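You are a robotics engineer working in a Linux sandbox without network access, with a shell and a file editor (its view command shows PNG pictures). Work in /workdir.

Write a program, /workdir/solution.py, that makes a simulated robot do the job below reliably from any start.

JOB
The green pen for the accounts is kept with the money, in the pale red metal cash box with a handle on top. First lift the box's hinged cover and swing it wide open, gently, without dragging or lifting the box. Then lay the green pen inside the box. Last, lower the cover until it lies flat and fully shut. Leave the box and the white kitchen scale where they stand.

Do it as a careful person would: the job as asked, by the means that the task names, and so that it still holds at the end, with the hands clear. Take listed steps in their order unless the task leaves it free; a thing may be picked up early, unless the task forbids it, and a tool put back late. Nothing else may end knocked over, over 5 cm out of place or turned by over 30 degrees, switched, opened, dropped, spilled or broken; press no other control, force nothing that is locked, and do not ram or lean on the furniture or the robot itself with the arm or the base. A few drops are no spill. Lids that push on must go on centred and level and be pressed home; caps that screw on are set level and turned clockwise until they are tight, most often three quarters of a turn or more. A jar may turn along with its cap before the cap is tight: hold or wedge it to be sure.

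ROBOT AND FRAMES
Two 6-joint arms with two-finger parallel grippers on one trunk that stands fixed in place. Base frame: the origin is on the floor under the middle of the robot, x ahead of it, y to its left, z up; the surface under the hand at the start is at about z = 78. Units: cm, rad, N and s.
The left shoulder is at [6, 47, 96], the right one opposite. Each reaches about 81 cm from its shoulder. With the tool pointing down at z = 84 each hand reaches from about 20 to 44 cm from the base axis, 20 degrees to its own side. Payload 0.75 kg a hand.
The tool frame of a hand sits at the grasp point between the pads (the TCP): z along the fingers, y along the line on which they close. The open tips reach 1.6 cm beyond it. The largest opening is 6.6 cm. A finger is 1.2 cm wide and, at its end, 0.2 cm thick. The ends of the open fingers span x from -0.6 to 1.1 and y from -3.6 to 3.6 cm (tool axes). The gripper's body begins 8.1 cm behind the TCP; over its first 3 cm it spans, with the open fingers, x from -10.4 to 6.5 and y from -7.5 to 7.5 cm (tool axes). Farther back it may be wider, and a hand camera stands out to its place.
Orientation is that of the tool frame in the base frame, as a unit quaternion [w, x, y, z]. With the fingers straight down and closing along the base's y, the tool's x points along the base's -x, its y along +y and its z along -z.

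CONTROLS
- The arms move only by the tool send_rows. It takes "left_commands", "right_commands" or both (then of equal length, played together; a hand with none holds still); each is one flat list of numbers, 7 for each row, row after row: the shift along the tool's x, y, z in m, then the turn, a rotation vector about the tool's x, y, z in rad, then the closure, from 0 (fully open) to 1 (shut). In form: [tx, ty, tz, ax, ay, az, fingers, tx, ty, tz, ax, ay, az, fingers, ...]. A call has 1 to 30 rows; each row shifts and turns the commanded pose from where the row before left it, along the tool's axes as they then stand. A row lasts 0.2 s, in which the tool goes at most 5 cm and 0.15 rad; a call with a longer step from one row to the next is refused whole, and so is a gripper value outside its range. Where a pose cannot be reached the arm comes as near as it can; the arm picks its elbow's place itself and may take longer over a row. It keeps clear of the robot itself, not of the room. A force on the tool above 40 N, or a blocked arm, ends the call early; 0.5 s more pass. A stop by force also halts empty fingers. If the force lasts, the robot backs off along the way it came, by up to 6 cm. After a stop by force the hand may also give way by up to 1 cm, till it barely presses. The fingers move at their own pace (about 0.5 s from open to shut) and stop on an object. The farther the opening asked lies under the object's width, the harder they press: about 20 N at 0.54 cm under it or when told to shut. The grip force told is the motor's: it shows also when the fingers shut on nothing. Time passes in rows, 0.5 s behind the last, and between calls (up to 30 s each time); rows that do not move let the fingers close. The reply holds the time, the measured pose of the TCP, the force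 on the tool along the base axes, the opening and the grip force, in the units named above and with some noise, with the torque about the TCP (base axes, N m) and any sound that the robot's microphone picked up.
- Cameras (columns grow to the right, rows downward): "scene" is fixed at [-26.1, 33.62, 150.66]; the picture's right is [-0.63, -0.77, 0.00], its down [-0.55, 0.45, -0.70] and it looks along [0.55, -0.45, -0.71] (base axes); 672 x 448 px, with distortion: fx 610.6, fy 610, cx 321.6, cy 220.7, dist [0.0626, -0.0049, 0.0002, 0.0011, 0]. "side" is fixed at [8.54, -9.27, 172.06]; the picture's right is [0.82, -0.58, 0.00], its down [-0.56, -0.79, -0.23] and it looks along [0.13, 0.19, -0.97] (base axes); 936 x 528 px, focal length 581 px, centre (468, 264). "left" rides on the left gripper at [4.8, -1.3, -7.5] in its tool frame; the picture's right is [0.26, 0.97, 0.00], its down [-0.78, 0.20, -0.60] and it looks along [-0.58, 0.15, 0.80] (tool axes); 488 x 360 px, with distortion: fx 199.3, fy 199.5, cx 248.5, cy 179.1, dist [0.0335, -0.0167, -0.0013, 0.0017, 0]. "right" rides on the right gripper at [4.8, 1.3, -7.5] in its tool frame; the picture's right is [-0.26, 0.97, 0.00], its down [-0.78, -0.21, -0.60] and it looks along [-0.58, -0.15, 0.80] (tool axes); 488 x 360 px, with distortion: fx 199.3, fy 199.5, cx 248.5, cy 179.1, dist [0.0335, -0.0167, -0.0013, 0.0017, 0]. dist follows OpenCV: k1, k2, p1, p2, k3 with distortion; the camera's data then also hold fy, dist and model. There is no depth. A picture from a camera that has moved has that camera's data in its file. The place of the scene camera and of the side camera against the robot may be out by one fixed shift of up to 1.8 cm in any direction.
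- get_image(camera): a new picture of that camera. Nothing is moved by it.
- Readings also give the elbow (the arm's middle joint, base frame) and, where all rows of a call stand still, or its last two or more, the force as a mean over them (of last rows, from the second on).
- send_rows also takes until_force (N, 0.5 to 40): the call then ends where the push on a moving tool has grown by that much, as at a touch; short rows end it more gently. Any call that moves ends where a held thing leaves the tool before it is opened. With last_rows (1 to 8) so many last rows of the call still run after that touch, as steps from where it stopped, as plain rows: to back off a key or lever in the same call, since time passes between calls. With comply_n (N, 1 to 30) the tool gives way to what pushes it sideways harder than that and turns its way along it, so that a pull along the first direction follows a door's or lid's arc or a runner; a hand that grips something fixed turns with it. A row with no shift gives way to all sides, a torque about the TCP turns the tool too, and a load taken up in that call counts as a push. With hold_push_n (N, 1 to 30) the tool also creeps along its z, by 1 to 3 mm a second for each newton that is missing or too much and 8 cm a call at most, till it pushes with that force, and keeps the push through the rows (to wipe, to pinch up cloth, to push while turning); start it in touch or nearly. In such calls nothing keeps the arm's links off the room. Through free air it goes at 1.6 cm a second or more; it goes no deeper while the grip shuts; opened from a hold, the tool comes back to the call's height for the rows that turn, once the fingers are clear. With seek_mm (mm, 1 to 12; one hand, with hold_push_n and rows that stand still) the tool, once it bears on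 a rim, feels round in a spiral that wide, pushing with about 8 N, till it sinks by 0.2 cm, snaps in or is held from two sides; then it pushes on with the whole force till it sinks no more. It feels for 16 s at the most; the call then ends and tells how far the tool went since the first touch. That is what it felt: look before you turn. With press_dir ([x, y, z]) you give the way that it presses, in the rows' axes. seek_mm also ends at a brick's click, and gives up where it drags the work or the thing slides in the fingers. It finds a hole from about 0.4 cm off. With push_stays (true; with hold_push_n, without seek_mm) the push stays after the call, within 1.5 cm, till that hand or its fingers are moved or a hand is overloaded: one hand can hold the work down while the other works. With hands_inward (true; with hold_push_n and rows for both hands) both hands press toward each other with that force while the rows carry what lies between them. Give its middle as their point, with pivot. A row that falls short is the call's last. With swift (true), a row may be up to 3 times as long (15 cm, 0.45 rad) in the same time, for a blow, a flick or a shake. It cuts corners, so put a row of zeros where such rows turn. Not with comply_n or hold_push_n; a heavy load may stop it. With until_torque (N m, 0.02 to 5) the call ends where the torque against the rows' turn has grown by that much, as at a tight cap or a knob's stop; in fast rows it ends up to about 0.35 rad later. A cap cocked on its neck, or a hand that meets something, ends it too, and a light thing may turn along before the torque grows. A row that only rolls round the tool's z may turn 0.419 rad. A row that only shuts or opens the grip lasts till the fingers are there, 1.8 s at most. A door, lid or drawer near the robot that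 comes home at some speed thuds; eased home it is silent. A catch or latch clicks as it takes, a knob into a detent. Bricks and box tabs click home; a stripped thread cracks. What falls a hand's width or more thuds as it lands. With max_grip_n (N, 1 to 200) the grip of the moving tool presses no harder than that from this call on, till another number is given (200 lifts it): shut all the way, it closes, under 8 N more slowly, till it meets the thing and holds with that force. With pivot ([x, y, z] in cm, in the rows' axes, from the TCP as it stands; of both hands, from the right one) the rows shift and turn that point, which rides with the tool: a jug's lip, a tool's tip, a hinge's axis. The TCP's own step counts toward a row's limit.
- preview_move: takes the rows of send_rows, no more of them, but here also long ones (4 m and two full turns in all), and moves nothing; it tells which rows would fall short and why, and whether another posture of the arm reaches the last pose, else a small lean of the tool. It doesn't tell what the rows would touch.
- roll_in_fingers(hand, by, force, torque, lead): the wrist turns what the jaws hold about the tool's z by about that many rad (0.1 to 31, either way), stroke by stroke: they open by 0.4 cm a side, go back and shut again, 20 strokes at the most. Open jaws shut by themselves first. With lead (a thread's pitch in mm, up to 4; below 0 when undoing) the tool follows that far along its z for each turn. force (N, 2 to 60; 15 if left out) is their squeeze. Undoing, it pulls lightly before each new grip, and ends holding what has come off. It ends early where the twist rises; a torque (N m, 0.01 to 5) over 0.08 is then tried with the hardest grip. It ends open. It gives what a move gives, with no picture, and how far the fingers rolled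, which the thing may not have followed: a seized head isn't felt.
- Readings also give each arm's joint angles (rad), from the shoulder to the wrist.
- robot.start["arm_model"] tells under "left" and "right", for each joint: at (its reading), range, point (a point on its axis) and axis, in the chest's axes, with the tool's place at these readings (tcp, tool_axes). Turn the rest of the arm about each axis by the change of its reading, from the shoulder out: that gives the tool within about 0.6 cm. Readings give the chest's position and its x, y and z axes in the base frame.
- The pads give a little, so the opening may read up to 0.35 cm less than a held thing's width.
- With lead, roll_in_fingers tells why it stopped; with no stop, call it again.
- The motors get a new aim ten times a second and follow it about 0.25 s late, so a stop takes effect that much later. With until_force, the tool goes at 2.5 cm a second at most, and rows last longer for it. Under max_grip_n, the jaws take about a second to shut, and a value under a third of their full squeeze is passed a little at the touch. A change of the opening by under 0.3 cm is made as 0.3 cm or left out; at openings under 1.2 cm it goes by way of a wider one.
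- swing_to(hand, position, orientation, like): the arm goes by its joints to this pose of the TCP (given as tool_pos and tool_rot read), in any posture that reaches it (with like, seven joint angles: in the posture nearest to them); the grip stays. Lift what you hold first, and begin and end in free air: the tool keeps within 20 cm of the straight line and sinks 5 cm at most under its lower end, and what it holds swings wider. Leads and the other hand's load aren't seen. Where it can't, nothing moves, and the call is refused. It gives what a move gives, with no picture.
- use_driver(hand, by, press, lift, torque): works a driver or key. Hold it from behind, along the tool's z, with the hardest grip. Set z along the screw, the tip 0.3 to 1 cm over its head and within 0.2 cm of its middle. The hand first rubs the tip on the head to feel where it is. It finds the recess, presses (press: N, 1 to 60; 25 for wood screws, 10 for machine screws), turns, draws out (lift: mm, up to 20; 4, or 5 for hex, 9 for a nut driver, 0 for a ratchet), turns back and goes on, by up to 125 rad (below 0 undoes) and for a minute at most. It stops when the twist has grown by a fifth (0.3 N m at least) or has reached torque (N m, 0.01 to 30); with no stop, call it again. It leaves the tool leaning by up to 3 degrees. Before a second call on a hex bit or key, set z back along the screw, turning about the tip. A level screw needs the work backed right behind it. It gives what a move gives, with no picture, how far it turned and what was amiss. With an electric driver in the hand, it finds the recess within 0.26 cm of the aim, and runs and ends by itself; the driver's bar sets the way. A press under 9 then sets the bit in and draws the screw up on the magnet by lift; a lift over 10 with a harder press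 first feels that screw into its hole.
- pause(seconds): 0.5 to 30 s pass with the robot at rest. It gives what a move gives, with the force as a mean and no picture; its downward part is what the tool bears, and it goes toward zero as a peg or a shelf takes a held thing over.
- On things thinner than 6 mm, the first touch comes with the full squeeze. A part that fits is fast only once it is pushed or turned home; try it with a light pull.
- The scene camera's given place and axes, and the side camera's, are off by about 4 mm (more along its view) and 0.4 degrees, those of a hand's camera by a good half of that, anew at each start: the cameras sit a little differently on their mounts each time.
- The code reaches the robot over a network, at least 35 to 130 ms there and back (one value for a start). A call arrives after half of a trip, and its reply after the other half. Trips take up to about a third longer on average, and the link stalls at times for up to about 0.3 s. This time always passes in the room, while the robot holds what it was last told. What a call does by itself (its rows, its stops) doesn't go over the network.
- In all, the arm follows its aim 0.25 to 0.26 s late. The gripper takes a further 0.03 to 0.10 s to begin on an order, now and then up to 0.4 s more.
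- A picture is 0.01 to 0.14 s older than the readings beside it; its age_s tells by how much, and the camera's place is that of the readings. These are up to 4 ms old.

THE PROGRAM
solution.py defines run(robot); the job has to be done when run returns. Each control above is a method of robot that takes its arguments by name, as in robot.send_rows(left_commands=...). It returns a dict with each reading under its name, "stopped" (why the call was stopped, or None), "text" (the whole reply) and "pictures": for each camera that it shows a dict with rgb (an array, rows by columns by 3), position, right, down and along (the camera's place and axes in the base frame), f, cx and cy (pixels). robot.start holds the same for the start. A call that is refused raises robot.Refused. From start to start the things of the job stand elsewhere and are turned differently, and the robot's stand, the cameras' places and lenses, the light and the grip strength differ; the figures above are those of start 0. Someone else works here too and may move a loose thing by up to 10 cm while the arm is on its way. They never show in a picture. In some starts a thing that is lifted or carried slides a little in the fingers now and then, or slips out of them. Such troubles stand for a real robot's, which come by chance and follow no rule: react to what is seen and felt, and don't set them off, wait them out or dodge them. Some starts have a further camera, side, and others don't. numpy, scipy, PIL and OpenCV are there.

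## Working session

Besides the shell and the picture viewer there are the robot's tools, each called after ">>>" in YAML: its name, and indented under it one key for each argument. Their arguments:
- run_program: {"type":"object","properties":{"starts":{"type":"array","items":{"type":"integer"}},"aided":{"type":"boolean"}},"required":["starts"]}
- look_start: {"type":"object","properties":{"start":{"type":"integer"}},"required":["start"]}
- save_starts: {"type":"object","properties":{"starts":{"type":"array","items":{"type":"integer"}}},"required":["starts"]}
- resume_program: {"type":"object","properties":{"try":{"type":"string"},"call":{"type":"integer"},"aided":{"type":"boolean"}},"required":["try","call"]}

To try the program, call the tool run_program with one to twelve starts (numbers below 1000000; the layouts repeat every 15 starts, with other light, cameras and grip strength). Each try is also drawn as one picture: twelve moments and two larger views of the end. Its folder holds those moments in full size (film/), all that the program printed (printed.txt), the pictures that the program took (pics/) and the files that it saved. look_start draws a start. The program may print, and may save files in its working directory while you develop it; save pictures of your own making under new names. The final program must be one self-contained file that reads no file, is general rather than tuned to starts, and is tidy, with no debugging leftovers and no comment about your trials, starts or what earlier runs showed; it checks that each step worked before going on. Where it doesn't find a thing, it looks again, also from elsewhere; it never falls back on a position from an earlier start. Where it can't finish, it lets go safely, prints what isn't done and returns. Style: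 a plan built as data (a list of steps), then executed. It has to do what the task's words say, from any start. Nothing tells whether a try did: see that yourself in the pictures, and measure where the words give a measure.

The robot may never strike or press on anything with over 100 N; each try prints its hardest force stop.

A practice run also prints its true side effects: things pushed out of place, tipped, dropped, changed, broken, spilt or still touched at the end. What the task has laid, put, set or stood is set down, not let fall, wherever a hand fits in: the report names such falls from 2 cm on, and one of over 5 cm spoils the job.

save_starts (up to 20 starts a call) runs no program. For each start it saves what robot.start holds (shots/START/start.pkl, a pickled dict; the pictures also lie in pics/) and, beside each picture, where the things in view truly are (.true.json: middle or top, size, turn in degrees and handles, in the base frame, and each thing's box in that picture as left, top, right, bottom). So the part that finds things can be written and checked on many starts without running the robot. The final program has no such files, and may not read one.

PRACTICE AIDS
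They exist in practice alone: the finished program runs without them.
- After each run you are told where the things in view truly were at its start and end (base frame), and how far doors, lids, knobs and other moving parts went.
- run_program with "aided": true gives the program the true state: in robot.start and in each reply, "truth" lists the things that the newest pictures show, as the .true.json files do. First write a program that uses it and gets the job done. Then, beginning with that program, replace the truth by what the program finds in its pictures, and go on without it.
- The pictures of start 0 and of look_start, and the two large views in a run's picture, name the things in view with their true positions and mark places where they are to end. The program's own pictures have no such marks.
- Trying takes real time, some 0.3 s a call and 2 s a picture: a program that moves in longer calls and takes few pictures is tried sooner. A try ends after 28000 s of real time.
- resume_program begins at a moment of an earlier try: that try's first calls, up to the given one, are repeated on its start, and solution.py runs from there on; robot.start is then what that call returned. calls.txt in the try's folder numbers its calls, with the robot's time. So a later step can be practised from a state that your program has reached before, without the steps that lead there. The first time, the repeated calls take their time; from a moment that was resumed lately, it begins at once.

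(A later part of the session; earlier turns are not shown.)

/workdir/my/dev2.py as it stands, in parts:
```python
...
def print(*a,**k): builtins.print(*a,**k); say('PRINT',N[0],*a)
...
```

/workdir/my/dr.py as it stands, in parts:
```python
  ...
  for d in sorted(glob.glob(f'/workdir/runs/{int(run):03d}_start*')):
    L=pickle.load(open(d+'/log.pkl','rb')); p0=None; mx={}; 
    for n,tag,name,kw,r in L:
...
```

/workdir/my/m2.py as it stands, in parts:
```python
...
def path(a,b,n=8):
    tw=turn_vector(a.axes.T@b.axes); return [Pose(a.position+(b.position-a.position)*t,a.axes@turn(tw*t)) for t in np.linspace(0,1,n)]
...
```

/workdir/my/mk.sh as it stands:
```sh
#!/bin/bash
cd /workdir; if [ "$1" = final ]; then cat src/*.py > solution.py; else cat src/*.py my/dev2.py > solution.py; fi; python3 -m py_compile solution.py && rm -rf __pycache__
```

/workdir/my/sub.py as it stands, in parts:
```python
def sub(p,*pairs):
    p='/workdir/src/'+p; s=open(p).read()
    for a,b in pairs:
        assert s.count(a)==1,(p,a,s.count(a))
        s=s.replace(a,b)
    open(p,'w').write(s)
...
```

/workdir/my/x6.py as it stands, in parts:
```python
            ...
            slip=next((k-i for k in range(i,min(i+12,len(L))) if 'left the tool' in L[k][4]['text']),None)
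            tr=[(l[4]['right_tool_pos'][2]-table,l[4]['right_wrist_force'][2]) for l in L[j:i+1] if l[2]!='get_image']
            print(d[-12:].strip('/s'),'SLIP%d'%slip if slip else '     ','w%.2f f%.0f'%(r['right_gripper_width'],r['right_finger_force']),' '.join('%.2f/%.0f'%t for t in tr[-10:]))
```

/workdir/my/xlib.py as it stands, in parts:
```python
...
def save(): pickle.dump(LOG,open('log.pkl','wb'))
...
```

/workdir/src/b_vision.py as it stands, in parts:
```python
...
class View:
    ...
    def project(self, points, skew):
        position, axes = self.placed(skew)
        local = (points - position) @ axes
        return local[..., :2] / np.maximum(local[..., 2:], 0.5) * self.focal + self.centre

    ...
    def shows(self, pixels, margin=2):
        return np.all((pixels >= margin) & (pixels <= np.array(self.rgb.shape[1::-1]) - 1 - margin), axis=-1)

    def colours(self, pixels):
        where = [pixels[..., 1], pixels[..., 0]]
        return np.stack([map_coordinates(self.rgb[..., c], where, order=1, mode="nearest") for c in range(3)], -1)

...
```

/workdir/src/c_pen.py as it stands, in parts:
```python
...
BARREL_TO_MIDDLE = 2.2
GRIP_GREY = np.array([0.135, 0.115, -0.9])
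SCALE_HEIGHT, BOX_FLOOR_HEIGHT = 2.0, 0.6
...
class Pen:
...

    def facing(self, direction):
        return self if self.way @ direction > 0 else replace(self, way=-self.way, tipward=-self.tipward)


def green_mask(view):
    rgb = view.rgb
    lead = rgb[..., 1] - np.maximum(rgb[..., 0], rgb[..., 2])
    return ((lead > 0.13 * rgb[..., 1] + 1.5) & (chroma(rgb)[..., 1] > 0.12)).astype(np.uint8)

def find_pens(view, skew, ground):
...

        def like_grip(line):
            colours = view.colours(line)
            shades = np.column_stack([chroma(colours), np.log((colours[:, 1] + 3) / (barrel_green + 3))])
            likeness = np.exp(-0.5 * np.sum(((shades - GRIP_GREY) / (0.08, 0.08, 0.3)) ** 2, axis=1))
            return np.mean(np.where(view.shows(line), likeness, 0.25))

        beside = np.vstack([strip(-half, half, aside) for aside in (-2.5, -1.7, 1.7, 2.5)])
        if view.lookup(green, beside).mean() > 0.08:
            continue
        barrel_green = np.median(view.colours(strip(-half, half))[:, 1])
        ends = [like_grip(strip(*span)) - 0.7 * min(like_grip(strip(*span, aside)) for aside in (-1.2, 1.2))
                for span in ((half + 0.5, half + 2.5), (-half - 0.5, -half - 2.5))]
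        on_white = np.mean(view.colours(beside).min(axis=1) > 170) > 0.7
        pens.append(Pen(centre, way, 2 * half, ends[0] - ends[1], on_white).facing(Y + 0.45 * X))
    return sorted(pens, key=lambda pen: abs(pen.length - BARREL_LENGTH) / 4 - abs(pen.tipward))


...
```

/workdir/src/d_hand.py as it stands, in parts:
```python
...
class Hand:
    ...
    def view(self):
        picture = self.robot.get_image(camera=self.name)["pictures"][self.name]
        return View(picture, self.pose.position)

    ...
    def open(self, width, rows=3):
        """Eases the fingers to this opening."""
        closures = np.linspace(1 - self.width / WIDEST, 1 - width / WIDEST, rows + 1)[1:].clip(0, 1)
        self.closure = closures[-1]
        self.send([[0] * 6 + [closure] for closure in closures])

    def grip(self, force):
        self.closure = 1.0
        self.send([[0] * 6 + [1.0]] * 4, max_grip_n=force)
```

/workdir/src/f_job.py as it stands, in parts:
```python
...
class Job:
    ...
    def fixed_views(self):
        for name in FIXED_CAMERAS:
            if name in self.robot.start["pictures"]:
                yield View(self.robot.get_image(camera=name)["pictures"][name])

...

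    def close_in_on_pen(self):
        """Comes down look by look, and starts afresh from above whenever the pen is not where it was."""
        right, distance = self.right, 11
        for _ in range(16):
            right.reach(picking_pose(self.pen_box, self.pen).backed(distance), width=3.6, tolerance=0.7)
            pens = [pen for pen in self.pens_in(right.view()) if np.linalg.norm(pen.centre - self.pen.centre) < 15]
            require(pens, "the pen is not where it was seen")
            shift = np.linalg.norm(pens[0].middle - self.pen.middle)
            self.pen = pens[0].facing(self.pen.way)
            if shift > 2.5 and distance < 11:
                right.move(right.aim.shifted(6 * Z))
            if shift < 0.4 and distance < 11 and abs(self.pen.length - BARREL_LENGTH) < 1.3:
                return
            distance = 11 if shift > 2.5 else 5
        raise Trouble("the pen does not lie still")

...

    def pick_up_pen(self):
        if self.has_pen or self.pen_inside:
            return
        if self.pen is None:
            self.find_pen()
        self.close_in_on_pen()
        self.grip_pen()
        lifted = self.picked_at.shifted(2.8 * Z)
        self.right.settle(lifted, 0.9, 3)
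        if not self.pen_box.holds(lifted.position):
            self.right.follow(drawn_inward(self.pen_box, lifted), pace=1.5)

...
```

View /workdir/runs/030_start125/film.png

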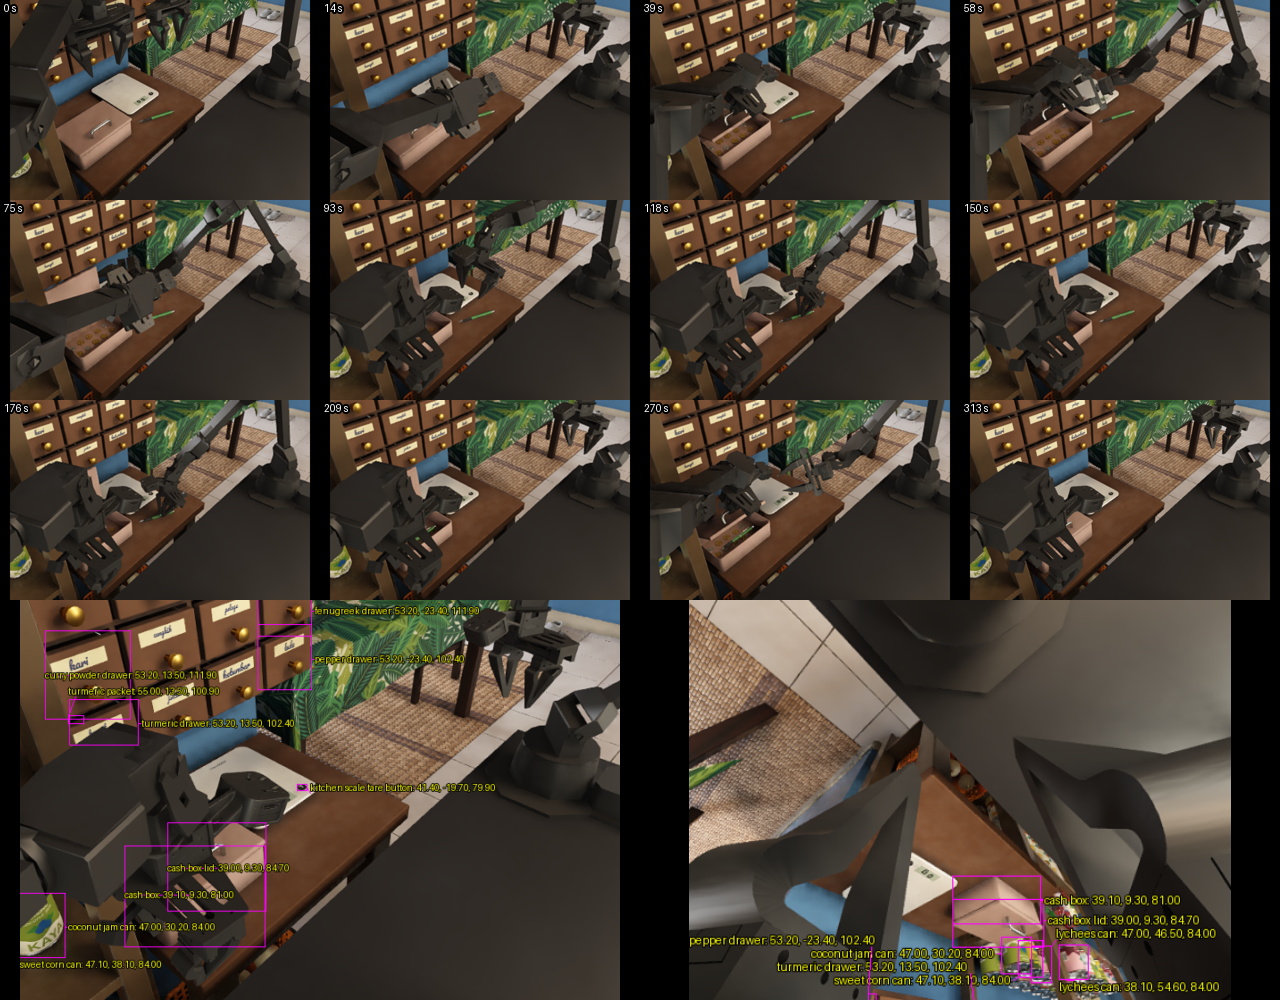

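```bash
cd /workdir; cat > my/pm.py <<'E'
import sys,glob
from PIL import Image, ImageDraw
d=glob.glob(f'/workdir/runs/{int(sys.argv[1]):03d}_start{sys.argv[2]}')[0]
ns=sys.argv[3].split(',')
W,H=427,315
M=Image.new('RGB',(W*3,H*((len(ns)+2)//3)))
for i,n in enumerate(ns):
    p=glob.glob(f'{d}/pics/{int(n):03d}_*.png')[0]
    t=Image.open(p).convert('RGB').resize((W,H)); ImageDraw.Draw(t).text((4,2),p.split('/')[-1],fill='yellow')
    M.paste(t,(i%3*W,i//3*H))
M.save(sys.argv[4])
E
python3 my/pm.py 30 125 196,200,202,210,212,215 my/a.png; python3 my/pm.py 30 129 93,102,115,118,120,122,123,134,137 my/b.png
```

```text
(no output)
```

View /workdir/my/a.png

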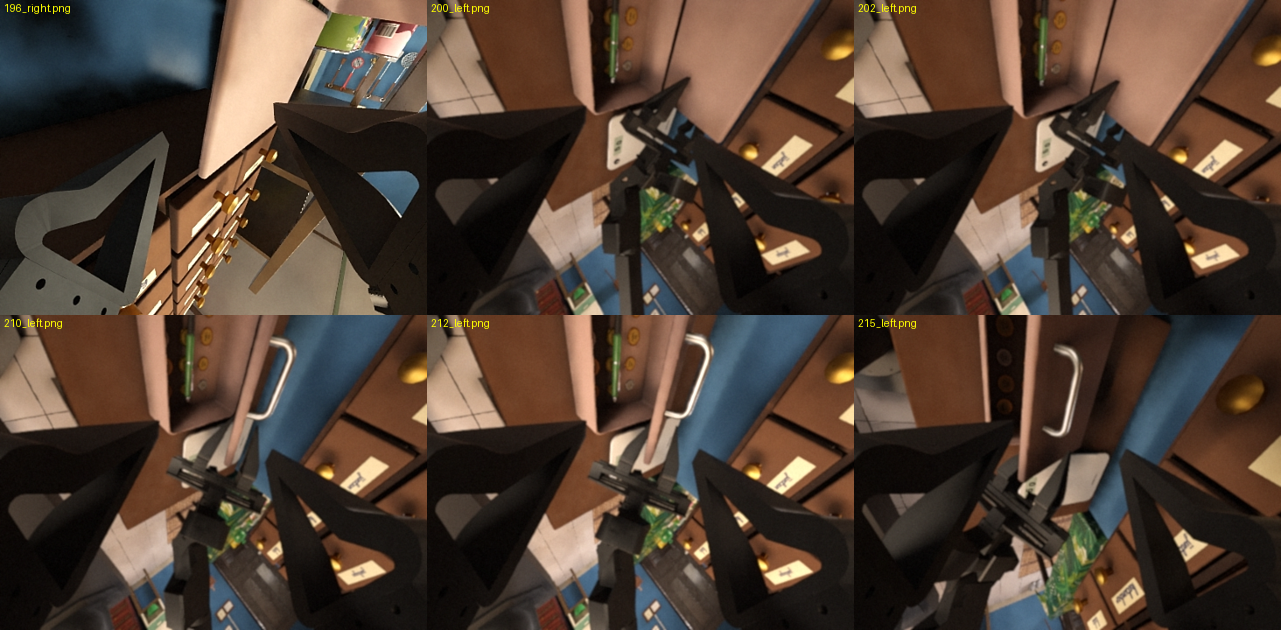

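View /workdir/my/b.png

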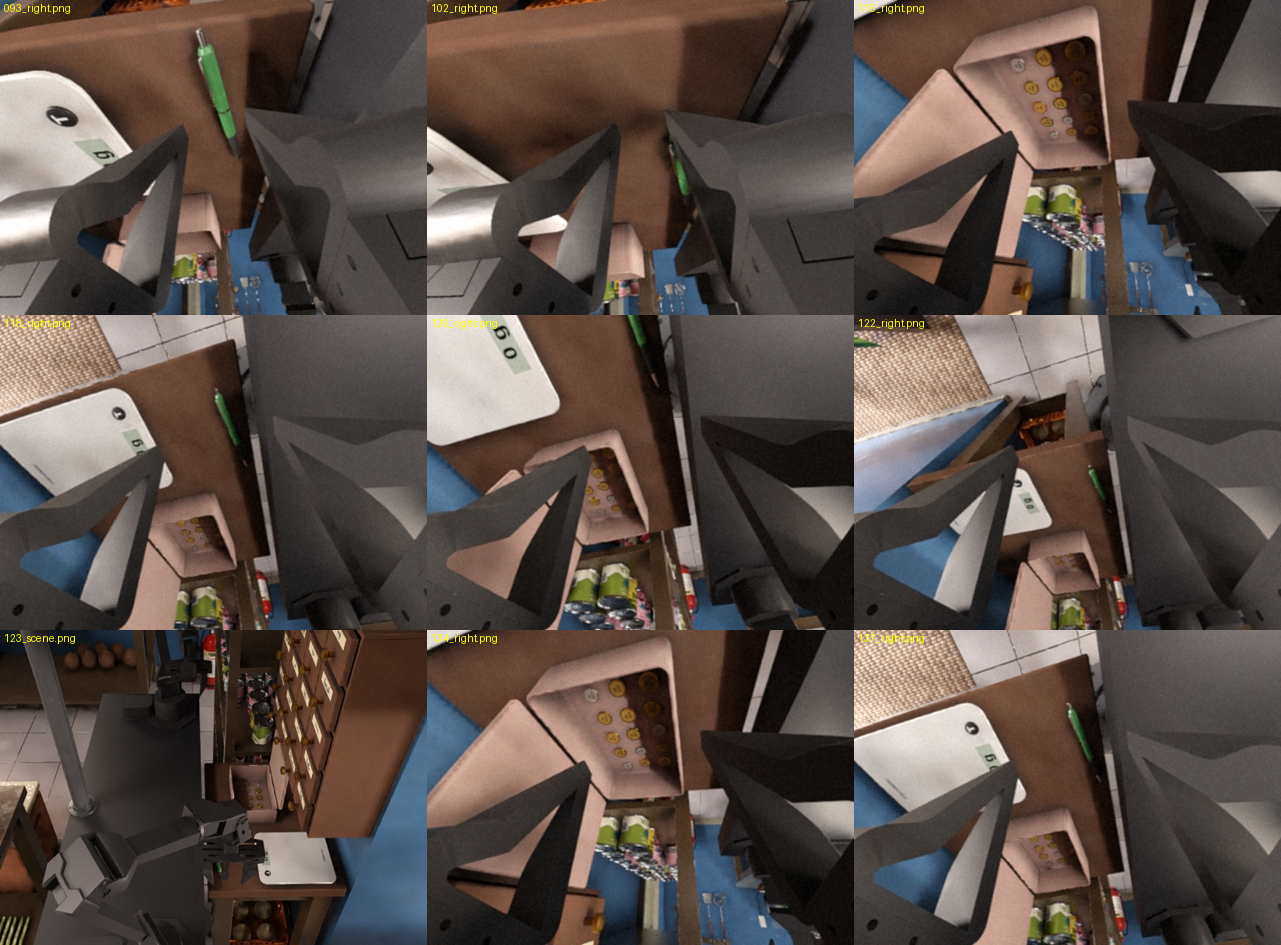

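```bash
cd /workdir; cat runs/030_start129/pics/118_right.json | head -c 900; echo; cat > my/pv.py <<'E'
import sys,glob,json,numpy as np
from PIL import Image
sys.path.insert(0,'/workdir'); sys.dont_write_bytecode=True
S={}
exec(''.join(open(f).read() for f in sorted(glob.glob('/workdir/src/*.py'))),S)
def load(p):
    j=json.load(open(p[:-4]+'.json')); j['rgb']=np.array(Image.open(p).convert('RGB')); return j
if __name__=='__main__':
    d=glob.glob(f'/workdir/runs/{int(sys.argv[1]):03d}_start{sys.argv[2]}')[0]
    for n in sys.argv[3].split(','):
        p=glob.glob(f'{d}/pics/{int(n):03d}_*.png')[0]
        v=S['View'](load(p))
        print(n,[(q.centre.round(1),round(float(q.length),1),round(float(q.tipward),2)) for q in S['find_pens'](v,np.zeros(3),78.0)][:3])
E
python3 my/pv.py 30 129 86,88,91,93,118,120,122,123,124,137,139,142
```

```text
{"position": [22.53, -26.13, 104.88], "right": [-0.9673, 0.2537, 0.0101], "down": [0.2185, 0.8112, 0.5425], "along": [0.1294, 0.5269, -0.84], "f": 199.3, "cx": 248.5, "cy": 179.1, "fy": 199.5, "dist": [0.0335, -0.0167, -0.0013, 0.0017, 0], "model": "radial", "age_s": 0.041}
86 [(array([53. , 45.3, 78.5]), 4.5, -0.0), (array([42. , 43.8, 78.5]), 4.5, -0.0)]
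88 [(array([ 25.8, -22.1,  78.5]), 8.0, 0.88), (array([42.1, 42.7, 78.5]), 4.1, -0.0)]
91 [(array([ 25. , -21.8,  78.5]), 8.0, 0.77)]
93 [(array([ 25. , -21.5,  78.5]), 8.1, 0.78)]
118 [(array([ 22.7, -17.9,  78.5]), 7.9, 0.01), (array([52.3, 44.5, 78.5]), 5.9, 0.0)]
120 [(array([54.2, 44.2, 78.5]), 4.7, 0.0), (array([43.3, 42.2, 78.5]), 4.4, -0.0)]
122 [(array([ 22.3, -18.4,  78.5]), 7.6, 0.0)]
123 []
124 [(array([ 23.9, -15.2,  78.5]), 7.8, 0.02)]
137 [(array([ 22.7, -17.8,  78.5]), 7.9, 0.13), (array([52.6, 44.4, 78.5]), 4.4, 0.0), (array([42.2, 42.8, 78.5]), 4.2, -0.0)]
139 [(array([ 22.1, -17.6,  78.5]), 8.0, 0.06)]
142 [(array([ 22. , -17.3,  78.5]), 8.0, 0.12)]
```

```bash
cd /workdir; cat > my/pd.py <<'E'
# labelled pen views -> my/pens.pkl : rectified strips around each found pen
import sys,glob,pickle,numpy as np
sys.path.insert(0,'/workdir/my'); sys.dont_write_bytecode=True
from pv import S,load
View,find_pens=S['View'],S['find_pens']
A=np.arange(-12,12.01,0.1); B=np.arange(-2.5,2.51,0.1)
def patch(v,q,skew):
    across=np.cross([0,0,1.],q.way)
    P=q.centre+A[None,:,None]*q.way+B[:,None,None]*across
    px=v.project(P,skew); return v.colours(px).astype(np.float16),v.shows(px)
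out=[]
for d in sorted(glob.glob('/workdir/runs/0*_start*')):
    if int(d.split('/')[-1][:3])<12: continue
    try: L=pickle.load(open(d+'/log.pkl','rb'))
    except Exception: continue
    for e in L:
        if len(e)!=5: break
        n,tag,name,kw,r=e
        if name!='get_image' or tag not in('find_pen','close_in_on_pen','pick_up_pen'): continue
        t=[t for t in r.get('truth',[]) if t['name']=='pen' and 'centre' in t]
        if not t: continue
        t=t[0]; cam=kw['camera']; v=View(r['pictures'][cam],r[cam+'_tool_pos'] if cam in('left','right') else None)
        for q in find_pens(v,np.zeros(3),78.0):
            if np.linalg.norm(q.centre[:2]-t['centre'][:2])<6:
                y=np.radians(t['yaw']); dirn=np.array([np.cos(y),np.sin(y),0])
                out.append(dict(id=(d.split('/')[-1],n,cam,tag),length=q.length,tip=q.tipward,dot=float(dirn@q.way),off=float((np.array(t['centre'])-q.centre)@q.way),dist=float(np.linalg.norm(v.position-q.centre)),patch=patch(v,q,np.zeros(3)))); break
d='/workdir/runs/030_start129'
for n in (118,122,124,137,139,142):
    v=View(load(glob.glob(f'{d}/pics/{n:03d}_*.png')[0]))
    q=find_pens(v,np.zeros(3),78.0)[0]
    out.append(dict(id=('129',n,'right','x'),length=q.length,tip=q.tipward,dot=None,off=2.2,dist=float(np.linalg.norm(v.position-q.centre)),patch=patch(v,q,np.zeros(3))))
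pickle.dump(out,open('/workdir/my/pens.pkl','wb'))
print(len(out))
a=np.array([(o['dot'],o['off'],o['tip']) for o in out if o['dot'] is not None])
print('corr',np.mean(np.sign(a[:,0])==np.sign(a[:,1])),np.mean(np.sign(a[:,0])==np.sign(a[:,2])))
print(np.percentile(np.abs(a[:,2]),[0,1,2,5,10,50]))
E
time python3 my/pd.py
```

```text
262
corr 0.9765625 1.0
[0.23677604 0.25798651 0.30690298 0.40835127 0.51561805 0.77026023]
real	0m28.431s
user	0m27.454s
sys	0m2.714s
```

```bash
cd /workdir; cat > my/pp.py <<'E'
import pickle,numpy as np
from PIL import Image,ImageDraw
D=pickle.load(open('/workdir/my/pens.pkl','rb'))
D.sort(key=lambda o:abs(o['tip']))
sel=D[:20]+D[100:104]
M=Image.new('RGB',(3*482,8*104))
for i,o in enumerate(sel):
    rgb=o['patch'][0].astype(float)*o['patch'][1][...,None]
    if (o['dot'] or 1)<0: rgb=rgb[::-1,::-1]
    im=Image.fromarray((255*(rgb.clip(0,255)/255)**0.6).astype(np.uint8)).resize((480,102))
    ImageDraw.Draw(im).text((2,2),f"{o['id'][:3]} d{o['dist']:.0f} t{abs(o['tip']):.2f}",fill='yellow')
    M.paste(im,(i%3*482,i//3*104))
M.save('/workdir/my/a.png')
E
python3 my/pp.py
```

```text
(no output)
```

View /workdir/my/a.png

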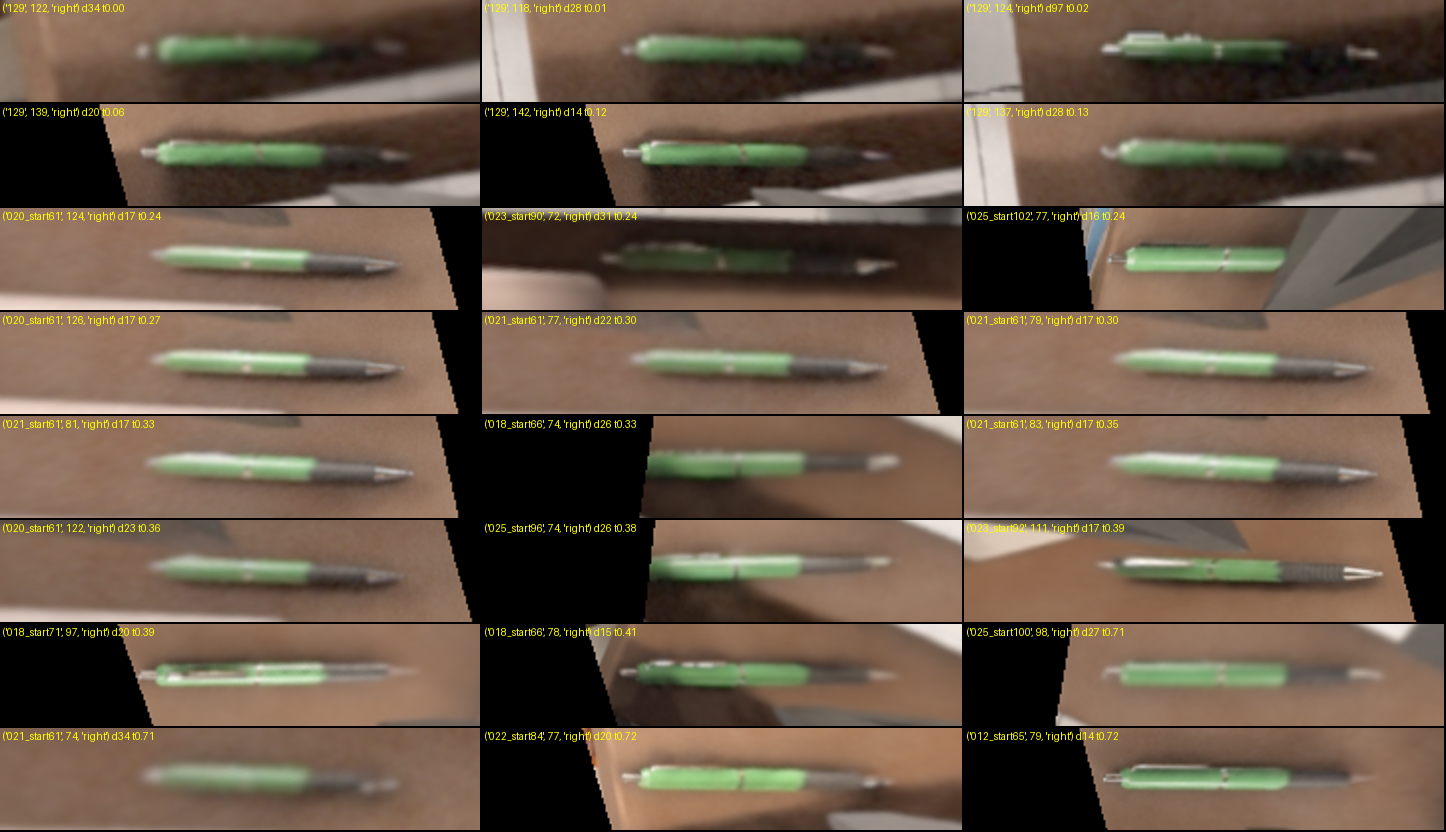

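```bash
cd /workdir; cat > my/pt.py <<'E'
import pickle,numpy as np
from scipy.ndimage import map_coordinates as mc
D=pickle.load(open('/workdir/my/pens.pkl','rb'))
def chroma(rgb): l=np.log(rgb+3.0); return l[...,:2]-l[...,1:]
class P:
    def __init__(s,rgb,ok,half): s.rgb,s.ok,s.half=rgb,ok,half
    def strip(s,a,b,aside=0):
        x=(np.linspace(a,b,12)+12)/0.1; y=np.full(12,(aside+2.5)/0.1)
        return np.stack([mc(s.rgb[...,c],[y,x],order=1,mode='nearest') for c in range(3)],-1), mc(s.ok.astype(float),[y,x],order=0,mode='nearest')>0.5
def variant(G=(0.135,0.115,-0.9),sg=(0.08,0.08,0.3),span=(0.5,2.5),near=None,fl=0.7):
    def f(p):
        h=p.half; e=[]
        for sgn in (1,-1):
            g=np.median(p.strip(*( (-h,h) if near is None else (sgn*(h-near),sgn*(h-0.3)) ))[0][:,1])
            def like(aside=0):
                c,ok=p.strip(sgn*(h+span[0]),sgn*(h+span[1]),aside)
                sh=np.column_stack([chroma(c),np.log((c[:,1]+3)/(g+3))])
                return np.mean(np.where(ok,np.exp(-0.5*np.sum(((sh-G)/sg)**2,1)),0.25))
            e.append(like()-fl*min(like(a) for a in(-1.2,1.2)))
        return e[0]-e[1]
    return f
V={'now':variant(),
 'sg.6':variant(sg=(0.08,0.08,0.6)),
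 'near':variant(near=1.5),
 'near.5':variant(near=1.5,sg=(0.08,0.08,0.5),G=(0.135,0.115,-1.0)),
 'near.5w':variant(near=1.5,sg=(0.1,0.1,0.5),G=(0.135,0.115,-1.0)),
 'near.6w':variant(near=1.5,sg=(0.1,0.1,0.6),G=(0.135,0.115,-1.1),span=(0.9,2.7)),
 'all.6w':variant(sg=(0.1,0.1,0.6),G=(0.135,0.115,-1.1),span=(0.9,2.7)),
 'all.8w':variant(sg=(0.1,0.1,0.8),G=(0.135,0.115,-1.2),span=(1.0,2.7)),
 'all.8w1':variant(sg=(0.1,0.1,0.8),G=(0.135,0.115,-1.2),span=(1.0,2.7),fl=1.0),
 'all.8ww':variant(sg=(0.12,0.12,0.8),G=(0.135,0.115,-1.2),span=(1.0,2.7),fl=0.85),
}
rng=np.random.default_rng(0)
A=np.arange(-12,12.01,0.1)[None]; B=np.arange(-2.5,2.51,0.1)[:,None]
real=[];syn=[]
for o in D:
    rgb,ok=o['patch'][0].astype(float),o['patch'][1]
    if (o['dot'] or 1)<0: rgb,ok=rgb[::-1,::-1],ok[::-1,::-1]
    real.append(P(rgb,ok,o['length']/2))
    if o['dot'] is None: continue
    for k in range(3):
        th=rng.uniform(0,2*np.pi); u=(A-rng.uniform(-6,6))*np.cos(th)+B*np.sin(th)
        m=1-(1-rng.uniform(0.3,0.6))/(1+np.exp(-u/rng.uniform(0.2,1)))
        syn.append(P(rgb*m[...,None],ok,o['length']/2))
np.set_printoptions(precision=2,suppress=True,linewidth=200)
for k,f in V.items():
    r=np.array([f(p) for p in real]); s=np.array([f(p) for p in syn])
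    print(f'{k:8s} 129:',r[-6:],'real',np.percentile(r[:-6],[0,1,5,50]),'syn',np.percentile(s,[0,1,5,50]),'syn<.1 %.3f'%np.mean(s<0.1))
E
python3 my/pt.py
```

```text
now      129: [0.01 0.   0.02 0.13 0.06 0.12] real [0.24 0.26 0.4  0.77] syn [-0.14 -0.08 -0.02  0.5 ] syn<.1 0.189
sg.6     129: [0.13 0.04 0.15 0.33 0.29 0.22] real [0.16 0.33 0.47 0.76] syn [-0.09  0.07  0.17  0.64] syn<.1 0.016
near     129: [0.03 0.03 0.31 0.24 0.14 0.23] real [0.07 0.32 0.53 0.8 ] syn [-0.05  0.    0.15  0.72] syn<.1 0.035
near.5   129: [0.18 0.09 0.34 0.41 0.39 0.29] real [0.07 0.35 0.52 0.79] syn [0.01 0.15 0.3  0.73] syn<.1 0.007
near.5w  129: [0.23 0.14 0.42 0.49 0.42 0.4 ] real [0.05 0.45 0.58 0.8 ] syn [-0.01  0.13  0.34  0.76] syn<.1 0.007
near.6w  129: [0.46 0.16 0.29 0.58 0.54 0.42] real [0.08 0.45 0.58 0.82] syn [0.03 0.19 0.37 0.79] syn<.1 0.004
all.6w   129: [0.39 0.1  0.2  0.55 0.46 0.39] real [0.17 0.43 0.51 0.82] syn [-0.08  0.04  0.15  0.71] syn<.1 0.034
all.8w   129: [0.55 0.13 0.24 0.61 0.6  0.44] real [0.15 0.41 0.53 0.8 ] syn [-0.01  0.14  0.26  0.75] syn<.1 0.007
all.8w1  129: [0.55 0.13 0.24 0.61 0.6  0.45] real [-0.05  0.43  0.53  0.82] syn [-0.13  0.13  0.26  0.76] syn<.1 0.008
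all.8ww  129: [0.6  0.19 0.31 0.66 0.63 0.54] real [0.04 0.43 0.56 0.81] syn [-0.07  0.12  0.25  0.75] syn<.1 0.008
```

```bash
cd /workdir/my; python3 - <<'E'
from sub import *
import inspect,sub as m
print(inspect.getsource(m))
E
cd /workdir; python3 - <<'E'
import re
s=open('my/pt.py').read()
s=s[:s.index("V={")]+'''V={'now':variant(),
 'n.6':variant(near=1.5,sg=(0.1,0.1,0.6),G=(0.135,0.115,-1.1),span=(0.9,2.7)),
 'n.8':variant(near=1.5,sg=(0.1,0.1,0.8),G=(0.135,0.115,-1.1),span=(1.0,2.7)),
 'n.8f.6':variant(near=1.5,sg=(0.1,0.1,0.8),G=(0.135,0.115,-1.1),span=(1.0,2.7),fl=0.6),
 'n.7w':variant(near=1.5,sg=(0.11,0.11,0.7),G=(0.135,0.115,-1.1),span=(1.0,2.7),fl=0.6),
 'n2.7':variant(near=2.0,sg=(0.1,0.1,0.7),G=(0.135,0.115,-1.1),span=(1.0,2.7),fl=0.6),
}
'''+s[s.index("rng="):]
open('my/pt.py','w').write(s)
E
python3 my/pt.py
```

```text
def sub(p,*pairs):
    p='/workdir/src/'+p; s=open(p).read()
    for a,b in pairs:
        assert s.count(a)==1,(p,a,s.count(a))
        s=s.replace(a,b)
    open(p,'w').write(s)
def between(p,a,b,new):
    p='/workdir/src/'+p; s=open(p).read(); i=s.index(a); j=s.index(b,i); open(p,'w').write(s[:i]+new+s[j:])

now      129: [0.01 0.   0.02 0.13 0.06 0.12] real [0.24 0.26 0.4  0.77] syn [-0.14 -0.08 -0.02  0.5 ] syn<.1 0.189
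n.6      129: [0.46 0.16 0.29 0.58 0.54 0.42] real [0.08 0.45 0.58 0.82] syn [0.03 0.19 0.37 0.79] syn<.1 0.004
n.8      129: [0.54 0.11 0.25 0.58 0.62 0.45] real [0.1  0.41 0.54 0.85] syn [0.09 0.28 0.48 0.82] syn<.1 0.001
n.8f.6   129: [0.54 0.11 0.25 0.58 0.62 0.45] real [0.16 0.4  0.53 0.84] syn [0.15 0.29 0.47 0.81] syn<.1 0.000
n.7w     129: [0.55 0.16 0.31 0.61 0.61 0.5 ] real [0.15 0.44 0.59 0.84] syn [0.08 0.26 0.42 0.81] syn<.1 0.001
n2.7     129: [0.53 0.12 0.27 0.59 0.57 0.44] real [0.16 0.42 0.56 0.84] syn [0.07 0.24 0.41 0.8 ] syn<.1 0.001
```

```bash
cd /workdir/my; cp -r ../src ../my/src_v1; python3 - <<'E'
from sub import *
sub('c_pen.py',
("GRIP_GREY = np.array([0.135, 0.115, -0.9])","GRIP_GREY, GRIP_GREY_SPREAD = np.array([0.135, 0.115, -1.1]), np.array([0.11, 0.11, 0.75])"),
('''        def like_grip(line):
            colours = view.colours(line)
            shades = np.column_stack([chroma(colours), np.log((colours[:, 1] + 3) / (barrel_green + 3))])
            likeness = np.exp(-0.5 * np.sum(((shades - GRIP_GREY) / (0.08, 0.08, 0.3)) ** 2, axis=1))
            return np.mean(np.where(view.shows(line), likeness, 0.25))
''','''        def like_grip(end, aside=0.0):
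            """How grey it is beyond this end, and as much darker than the barrel there as the pen's grip."""
            barrel_green = np.median(view.colours(strip(end * (half - 1.5), end * (half - 0.3)))[:, 1])
            line = strip(end * (half + 1.0), end * (half + 2.7), aside)
            colours = view.colours(line)
            shades = np.column_stack([chroma(colours), np.log((colours[:, 1] + 3) / (barrel_green + 3))])
            likeness = np.exp(-0.5 * np.sum(((shades - GRIP_GREY) / GRIP_GREY_SPREAD) ** 2, axis=1))
            return np.mean(np.where(view.shows(line), likeness, 0.25))
'''),
('''        barrel_green = np.median(view.colours(strip(-half, half))[:, 1])
        ends = [like_grip(strip(*span)) - 0.7 * min(like_grip(strip(*span, aside)) for aside in (-1.2, 1.2))
                for span in ((half + 0.5, half + 2.5), (-half - 0.5, -half - 2.5))]
''','''        ends = [like_grip(end) - 0.6 * min(like_grip(end, -1.2), like_grip(end, 1.2)) for end in (1, -1)]
'''),
('''    def facing(self, direction):
        return self if self.way @ direction > 0 else replace(self, way=-self.way, tipward=-self.tipward)
''','''    def facing(self, direction):
        return self if self.way @ direction > 0 else replace(self, way=-self.way, tipward=-self.tipward)

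    def after(self, earlier):
        """This sighting joined to an earlier one, since a finger or a shadow may hide which end is the tip."""
        pen = self.facing(earlier.way)
        return replace(pen, tipward=0.7 * pen.tipward + 0.3 * earlier.tipward)
'''))
sub('f_job.py',
('''            shift = np.linalg.norm(pens[0].middle - self.pen.middle)
            self.pen = pens[0].facing(self.pen.way)
''','''            earlier, self.pen = self.pen, pens[0].after(self.pen)
            shift = np.linalg.norm(self.pen.middle - earlier.middle)
'''))
E
cd /workdir; python3 my/pv.py 30 129 118,122,124,137,139,142; cat > my/pf.py <<'E'
# false pens on the table region, old against new
import sys,glob,pickle,numpy as np
sys.path.insert(0,'/workdir/my'); sys.dont_write_bytecode=True
from pv import S
O={}; exec(''.join(open(f).read() for f in sorted(glob.glob('/workdir/my/src_v1/*.py'))),O)
tot=0; tips=[]
for d in sorted(glob.glob('/workdir/runs/0*_start*')):
    if int(d.split('/')[-1][:3])<18: continue
    try: L=pickle.load(open(d+'/log.pkl','rb'))
    except Exception: continue
    hinge=None; t=None
    for n,tag,name,kw,r in L:
        for x in r.get('truth',[]):
            if x['name']=='cash box lid' and 'pivot' in x: hinge=np.array(x['pivot'])
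            if x['name']=='pen' and 'centre' in x: t=x
        if name!='get_image' or hinge is None or t is None or tag not in('find_pen','close_in_on_pen','find_box','look_into_box','lay_pen'): continue
        cam=kw['camera']; v=S['View'](r['pictures'][cam]); tot+=1
        g=78.6 if tag in('look_into_box','lay_pen') else 78.0
        old=O['find_pens'](v,np.zeros(3),g)
        for q in S['find_pens'](v,np.zeros(3),g):
            o=min(old,key=lambda p:np.linalg.norm(p.centre-q.centre))
            if np.linalg.norm(q.centre[:2]-t['centre'][:2])<7:
                y=np.radians(t['yaw']); s=np.sign(np.array([np.cos(y),np.sin(y),0])@q.way)
                tips.append((tag,s*o.tipward,s*q.tipward))
            elif 16<q.centre[0]<hinge[0]+5 and -55<q.centre[1]-hinge[1]<15:
                print('false',d.split('/')[-1],n,tag,cam,q.centre.round(),round(q.length,1),round(o.tipward,2),round(q.tipward,2))
print(tot)
for tag in sorted({t[0] for t in tips}):
    a=np.array([t[1:] for t in tips if t[0]==tag]); print(tag,len(a),np.percentile(a,[0,2,10,50],axis=0).T.round(2).tolist())
E
python3 my/pf.py | tail -30
```

```text
118 [(array([ 22.7, -17.9,  78.5]), 7.9, 0.55), (array([52.3, 44.5, 78.5]), 5.9, -0.0)]
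122 [(array([ 22.3, -18.4,  78.5]), 7.6, 0.16)]
124 [(array([ 23.9, -15.2,  78.5]), 7.8, 0.3)]
137 [(array([ 22.7, -17.8,  78.5]), 7.9, 0.6), (array([52.6, 44.4, 78.5]), 4.4, 0.0), (array([42.2, 42.8, 78.5]), 4.2, -0.0)]
139 [(array([ 22.1, -17.6,  78.5]), 8.0, 0.62)]
142 [(array([ 22. , -17.3,  78.5]), 8.0, 0.5)]
687
close_in_on_pen 172 [[0.24, 0.3, 0.5, 0.77], [0.14, 0.64, 0.72, 0.86]]
find_box 126 [[0.11, 0.12, 0.39, 0.74], [0.24, 0.25, 0.54, 0.84]]
find_pen 70 [[0.24, 0.35, 0.52, 0.78], [0.38, 0.42, 0.51, 0.82]]
lay_pen 110 [[0.2, 0.34, 0.46, 0.68], [0.5, 0.56, 0.63, 0.76]]
look_into_box 22 [[0.05, 0.05, 0.05, 0.07], [-0.08, -0.04, 0.04, 0.08]]
```

```bash
cd /workdir; my/mk.sh; echo ok
```

```text
ok
```

>>> run_program:
  starts: [125,129,120]
  aided: true

```text
start 125: the program ran to its end; ended at 257 s after 207 calls; force stops 0; side effects: none; picture: runs/031_start125/film.png
truly, at the start (base frame, cm): cash box lid middle [39.9, 8.8, 84.7], turned to -0.0 degrees (shut 0.0, open 100.0); pen middle [32.4, -12.4, 78.5], turned 66.0 degrees; cardamom drawer middle [53.2, -11.1, 111.9], slid to 0.0 (shut 0.0, open 11.3); curry powder drawer middle [53.2, 13.5, 111.9], slid to 0.0 (shut 0.0, open 11.3); coriander drawer middle [53.2, -11.1, 102.4], slid to 0.0 (shut 0.0, open 11.3); salt drawer middle [53.2, 13.5, 121.4], slid to 0.0 (shut 0.0, open 11.3); dried anchovies drawer middle [53.2, -11.1, 121.4], slid to 0.0 (shut 0.0, open 11.3); cloves drawer middle [53.2, 1.2, 111.9], slid to 0.0 (shut 0.0, open 11.3); fenugreek drawer middle [53.2, -23.4, 111.9], slid to 0.0 (shut 0.0, open 11.3); salt packet middle [55.0, 13.5, 119.9], turned -90.0 degrees; dried anchovies packet middle [55.0, -11.1, 119.9], turned -90.0 degrees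; coriander packet middle [55.0, -11.1, 100.9]; turmeric drawer middle [53.2, 13.5, 102.4], slid to 0.0 (shut 0.0, open 11.3); cumin drawer middle [53.2, 1.2, 102.4], slid to 0.0 (shut 0.0, open 11.3); sugar drawer middle [53.2, 1.2, 121.4], slid to 0.0 (shut 0.0, open 11.3); pepper drawer middle [53.2, -23.4, 102.4], slid to 0.0 (shut 0.0, open 11.3)
truly, at the end (base frame, cm): cash box lid middle [39.4, 9.0, 84.7], turned to -0.0 degrees (shut 0.0, open 100.0); pen middle [40.2, 8.8, 79.0], turned 89.0 degrees; cash box top [39.5, 9.0, 78.3], turned -89.0 degrees; coconut jam can middle [47.0, 30.2, 84.0], turned -81.0 degrees; cash box middle [39.5, 9.0, 81.0], turned -89.0 degrees; sweet corn can middle [47.1, 38.1, 84.0], turned -95.0 degrees; kitchen scale tare button middle [41.4, -19.7, 79.9], slid to -0.0 (shut 0.0, open 0.2); turmeric drawer middle [53.2, 13.5, 102.4], slid to 0.0 (shut 0.0, open 11.3); lychees can middle [38.1, 54.6, 84.0], turned -98.0 degrees; curry powder drawer middle [53.2, 13.5, 111.9], slid to 0.0 (shut 0.0, open 11.3); pepper drawer middle [53.2, -23.4, 102.4], slid to 0.0 (shut 0.0, open 11.3); lychees can middle [47.0, 46.5, 84.0], turned -81.0 degrees; turmeric packet middle [55.0, 13.5, 100.9]; fenugreek drawer middle [53.2, -23.4, 111.9], slid to 0.0 (shut 0.0, open 11.3)
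truly, parts that move: cash box lid turns from 0 (shut) to 100 (open) degrees: -0 at the start, -0 to 91.9 on the way, -0 at the end; cardamom drawer slides from 0 (shut) to 113 (open) mm: 0 at the start, 0 to 0 on the way, 0 at the end; curry powder drawer slides from 0 (shut) to 113 (open) mm: 0 at the start, 0 to 0 on the way, 0 at the end; coriander drawer slides from 0 (shut) to 113 (open) mm: 0 at the start, 0 to 0 on the way, 0 at the end; salt drawer slides from 0 (shut) to 113 (open) mm: 0 at the start, 0 to 0 on the way, 0 at the end; dried anchovies drawer slides from 0 (shut) to 113 (open) mm: 0 at the start, 0 to 0 on the way, 0 at the end; cloves drawer slides from 0 (shut) to 113 (open) mm: 0 at the start, 0 to 0 on the way, 0 at the end; fenugreek drawer slides from 0 (shut) to 113 (open) mm: 0 at the start, 0 to 0 on the way, 0 at the end
Trouble in the step 'lay the green pen in the box': the pen has been moved
Done: the green pen is in the box and the cover is shut.

start 129: the program ran to its end; ended at 213 s after 165 calls; force stops 0; side effects: none; picture: runs/031_start129/film.png
truly, at the start (base frame, cm): cash box lid middle [34.9, 6.5, 84.7], turned to -0.0 degrees (shut 0.0, open 100.0); pen middle [24.8, -18.7, 78.5], turned 101.0 degrees; cardamom drawer middle [48.2, -6.2, 111.9], slid to 0.0 (shut 0.0, open 11.3); coriander drawer middle [48.2, -6.2, 102.4], slid to 0.0 (shut 0.0, open 11.3); curry powder drawer middle [48.2, 18.4, 111.9], slid to 0.0 (shut 0.0, open 11.3); cloves drawer middle [48.2, 6.1, 111.9], slid to 0.0 (shut 0.0, open 11.3); fenugreek drawer middle [48.2, -18.5, 111.9], slid to 0.0 (shut 0.0, open 11.3); pepper drawer middle [48.2, -18.5, 102.4], slid to 0.0 (shut 0.0, open 11.3); dried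 anchovies drawer middle [48.2, -6.2, 121.4], slid to 0.0 (shut 0.0, open 11.3); salt drawer middle [48.2, 18.4, 121.4], slid to 0.0 (shut 0.0, open 11.3); sugar drawer middle [48.2, 6.1, 121.4], slid to 0.0 (shut 0.0, open 11.3); turmeric drawer middle [48.2, 18.4, 102.4], slid to 0.0 (shut 0.0, open 11.3); cumin drawer middle [48.2, 6.1, 102.4], slid to 0.0 (shut 0.0, open 11.3); peanuts drawer middle [48.2, -18.5, 121.4], slid to 0.0 (shut 0.0, open 11.3); peanuts packet middle [50.0, -18.5, 119.9], turned -90.0 degrees; turmeric packet middle [50.0, 18.4, 100.9]
truly, at the end (base frame, cm): cash box lid middle [34.6, 6.8, 84.7], turned to -0.0 degrees (shut 0.0, open 100.0); pen middle [34.1, 6.0, 79.1], turned 90.0 degrees; coconut jam can middle [42.0, 35.2, 84.0], turned -81.0 degrees; turmeric drawer middle [48.2, 18.4, 102.4], slid to 0.0 (shut 0.0, open 11.3); kitchen scale tare button middle [36.4, -22.0, 79.9], slid to -0.0 (shut 0.0, open 0.2); curry powder drawer middle [48.2, 18.4, 111.9], slid to 0.0 (shut 0.0, open 11.3); sweet corn can middle [42.1, 43.1, 84.0], turned -95.0 degrees; cash box middle [34.7, 6.8, 81.0], turned -89.0 degrees; salt drawer middle [48.2, 18.4, 121.4], slid to 0.0 (shut 0.0, open 11.3); pepper drawer middle [48.2, -18.5, 102.4], slid to 0.0 (shut 0.0, open 11.3); cumin drawer middle [48.2, 6.1, 102.4], slid to 0.0 (shut 0.0, open 11.3); cloves drawer middle [48.2, 6.1, 111.9], slid to 0.0 (shut 0.0, open 11.3); fenugreek drawer middle [48.2, -18.5, 111.9], slid to 0.0 (shut 0.0, open 11.3); lychees can middle [42.0, 51.5, 84.0], turned -81.0 degrees; lychees can middle [33.1, 59.6, 84.0], turned -98.0 degrees; coconut jam can middle [50.9, 35.3, 84.0], turned -91.0 degrees
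truly, parts that move: cash box lid turns from 0 (shut) to 100 (open) degrees: -0 at the start, -0 to 92.5 on the way, -0 at the end; cardamom drawer slides from 0 (shut) to 113 (open) mm: 0 at the start, 0 to 0 on the way, 0 at the end; coriander drawer slides from 0 (shut) to 113 (open) mm: 0 at the start, 0 to 0 on the way, 0 at the end; curry powder drawer slides from 0 (shut) to 113 (open) mm: 0 at the start, 0 to 0 on the way, 0 at the end; cloves drawer slides from 0 (shut) to 113 (open) mm: 0 at the start, 0 to 0 on the way, 0 at the end; fenugreek drawer slides from 0 (shut) to 113 (open) mm: 0 at the start, 0 to 0 on the way, 0 at the end; pepper drawer slides from 0 (shut) to 113 (open) mm: 0 at the start, 0 to 0 on the way, 0 at the end; dried anchovies drawer slides from 0 (shut) to 113 (open) mm: 0 at the start, 0 to 0 on the way, 0 at the end
Done: the green pen is in the box and the cover is shut.

start 120: the program ran to its end; ended at 264 s after 203 calls; force stops 0; side effects: none; picture: runs/031_start120/film.png
truly, at the start (base frame, cm): cash box lid middle [29.0, 11.0, 84.7], turned to -0.0 degrees (shut 0.0, open 100.0); pen middle [21.1, -6.0, 78.5], turned -90.0 degrees; coriander drawer middle [48.2, -6.2, 102.4], slid to 0.0 (shut 0.0, open 11.3); cardamom drawer middle [48.2, -6.2, 111.9], slid to 0.0 (shut 0.0, open 11.3); cumin drawer middle [48.2, 6.1, 102.4], slid to 0.0 (shut 0.0, open 11.3); pepper drawer middle [48.2, -18.5, 102.4], slid to 0.0 (shut 0.0, open 11.3); cloves drawer middle [48.2, 6.1, 111.9], slid to 0.0 (shut 0.0, open 11.3); fenugreek drawer middle [48.2, -18.5, 111.9], slid to 0.0 (shut 0.0, open 11.3); dried anchovies drawer middle [48.2, -6.2, 121.4], slid to 0.0 (shut 0.0, open 11.3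); cumin packet middle [50.0, 6.1, 100.9]; curry powder drawer middle [48.2, 18.4, 111.9], slid to 0.0 (shut 0.0, open 11.3); salt drawer middle [48.2, 18.4, 121.4], slid to 0.0 (shut 0.0, open 11.3); sugar drawer middle [48.2, 6.1, 121.4], slid to 0.0 (shut 0.0, open 11.3); peanuts drawer middle [48.2, -18.5, 121.4], slid to 0.0 (shut 0.0, open 11.3); turmeric drawer middle [48.2, 18.4, 102.4], slid to 0.0 (shut 0.0, open 11.3); kitchen scale tare button middle [30.5, -17.5, 79.9], slid to -0.0 (shut 0.0, open 0.2)
truly, at the end (base frame, cm): cash box lid middle [28.7, 11.4, 84.7], turned to -0.0 degrees (shut 0.0, open 100.0); pen middle [27.9, 10.9, 79.0], turned -89.0 degrees; cash box middle [28.9, 11.4, 81.0], turned -89.0 degrees; kitchen scale tare button middle [30.5, -17.5, 79.9], slid to -0.0 (shut 0.0, open 0.2); turmeric drawer middle [48.2, 18.4, 102.4], slid to 0.0 (shut 0.0, open 11.3); coconut jam can middle [42.0, 35.2, 84.0], turned -81.0 degrees; curry powder drawer middle [48.2, 18.4, 111.9], slid to 0.0 (shut 0.0, open 11.3); sweet corn can middle [42.1, 43.1, 84.0], turned -95.0 degrees; salt drawer middle [48.2, 18.4, 121.4], slid to 0.0 (shut 0.0, open 11.3); pepper drawer middle [48.2, -18.5, 102.4], slid to 0.0 (shut 0.0, open 11.3); cumin drawer middle [48.2, 6.1, 102.4], slid to 0.0 (shut 0.0, open 11.3); cloves drawer middle [48.2, 6.1, 111.9], slid to 0.0 (shut 0.0, open 11.3); fenugreek drawer middle [48.2, -18.5, 111.9], slid to 0.0 (shut 0.0, open 11.3); cumin packet middle [50.0, 6.1, 100.9]; lychees can middle [42.0, 51.5, 84.0], turned -81.0 degrees; lychees can middle [33.1, 59.6, 84.0], turned -98.0 degrees
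truly, parts that move: cash box lid turns from 0 (shut) to 100 (open) degrees: -0 at the start, -0 to 89.7 on the way, -0 at the end; coriander drawer slides from 0 (shut) to 113 (open) mm: 0 at the start, 0 to 0 on the way, 0 at the end; cardamom drawer slides from 0 (shut) to 113 (open) mm: 0 at the start, 0 to 0 on the way, 0 at the end; cumin drawer slides from 0 (shut) to 113 (open) mm: 0 at the start, 0 to 0 on the way, 0 at the end; pepper drawer slides from 0 (shut) to 113 (open) mm: 0 at the start, 0 to 0 on the way, 0 at the end; cloves drawer slides from 0 (shut) to 113 (open) mm: 0 at the start, 0 to 0 on the way, 0 at the end; fenugreek drawer slides from 0 (shut) to 113 (open) mm: 0 at the start, 0 to 0 on the way, 0 at the end; dried anchovies drawer slides from 0 (shut) to 113 (open) mm: 0 at the start, 0 to 0 on the way, 0 at the end
Trouble in the step 'lay the green pen in the box': the pen is not where it was seen
Done: the green pen is in the box and the cover is shut.
```

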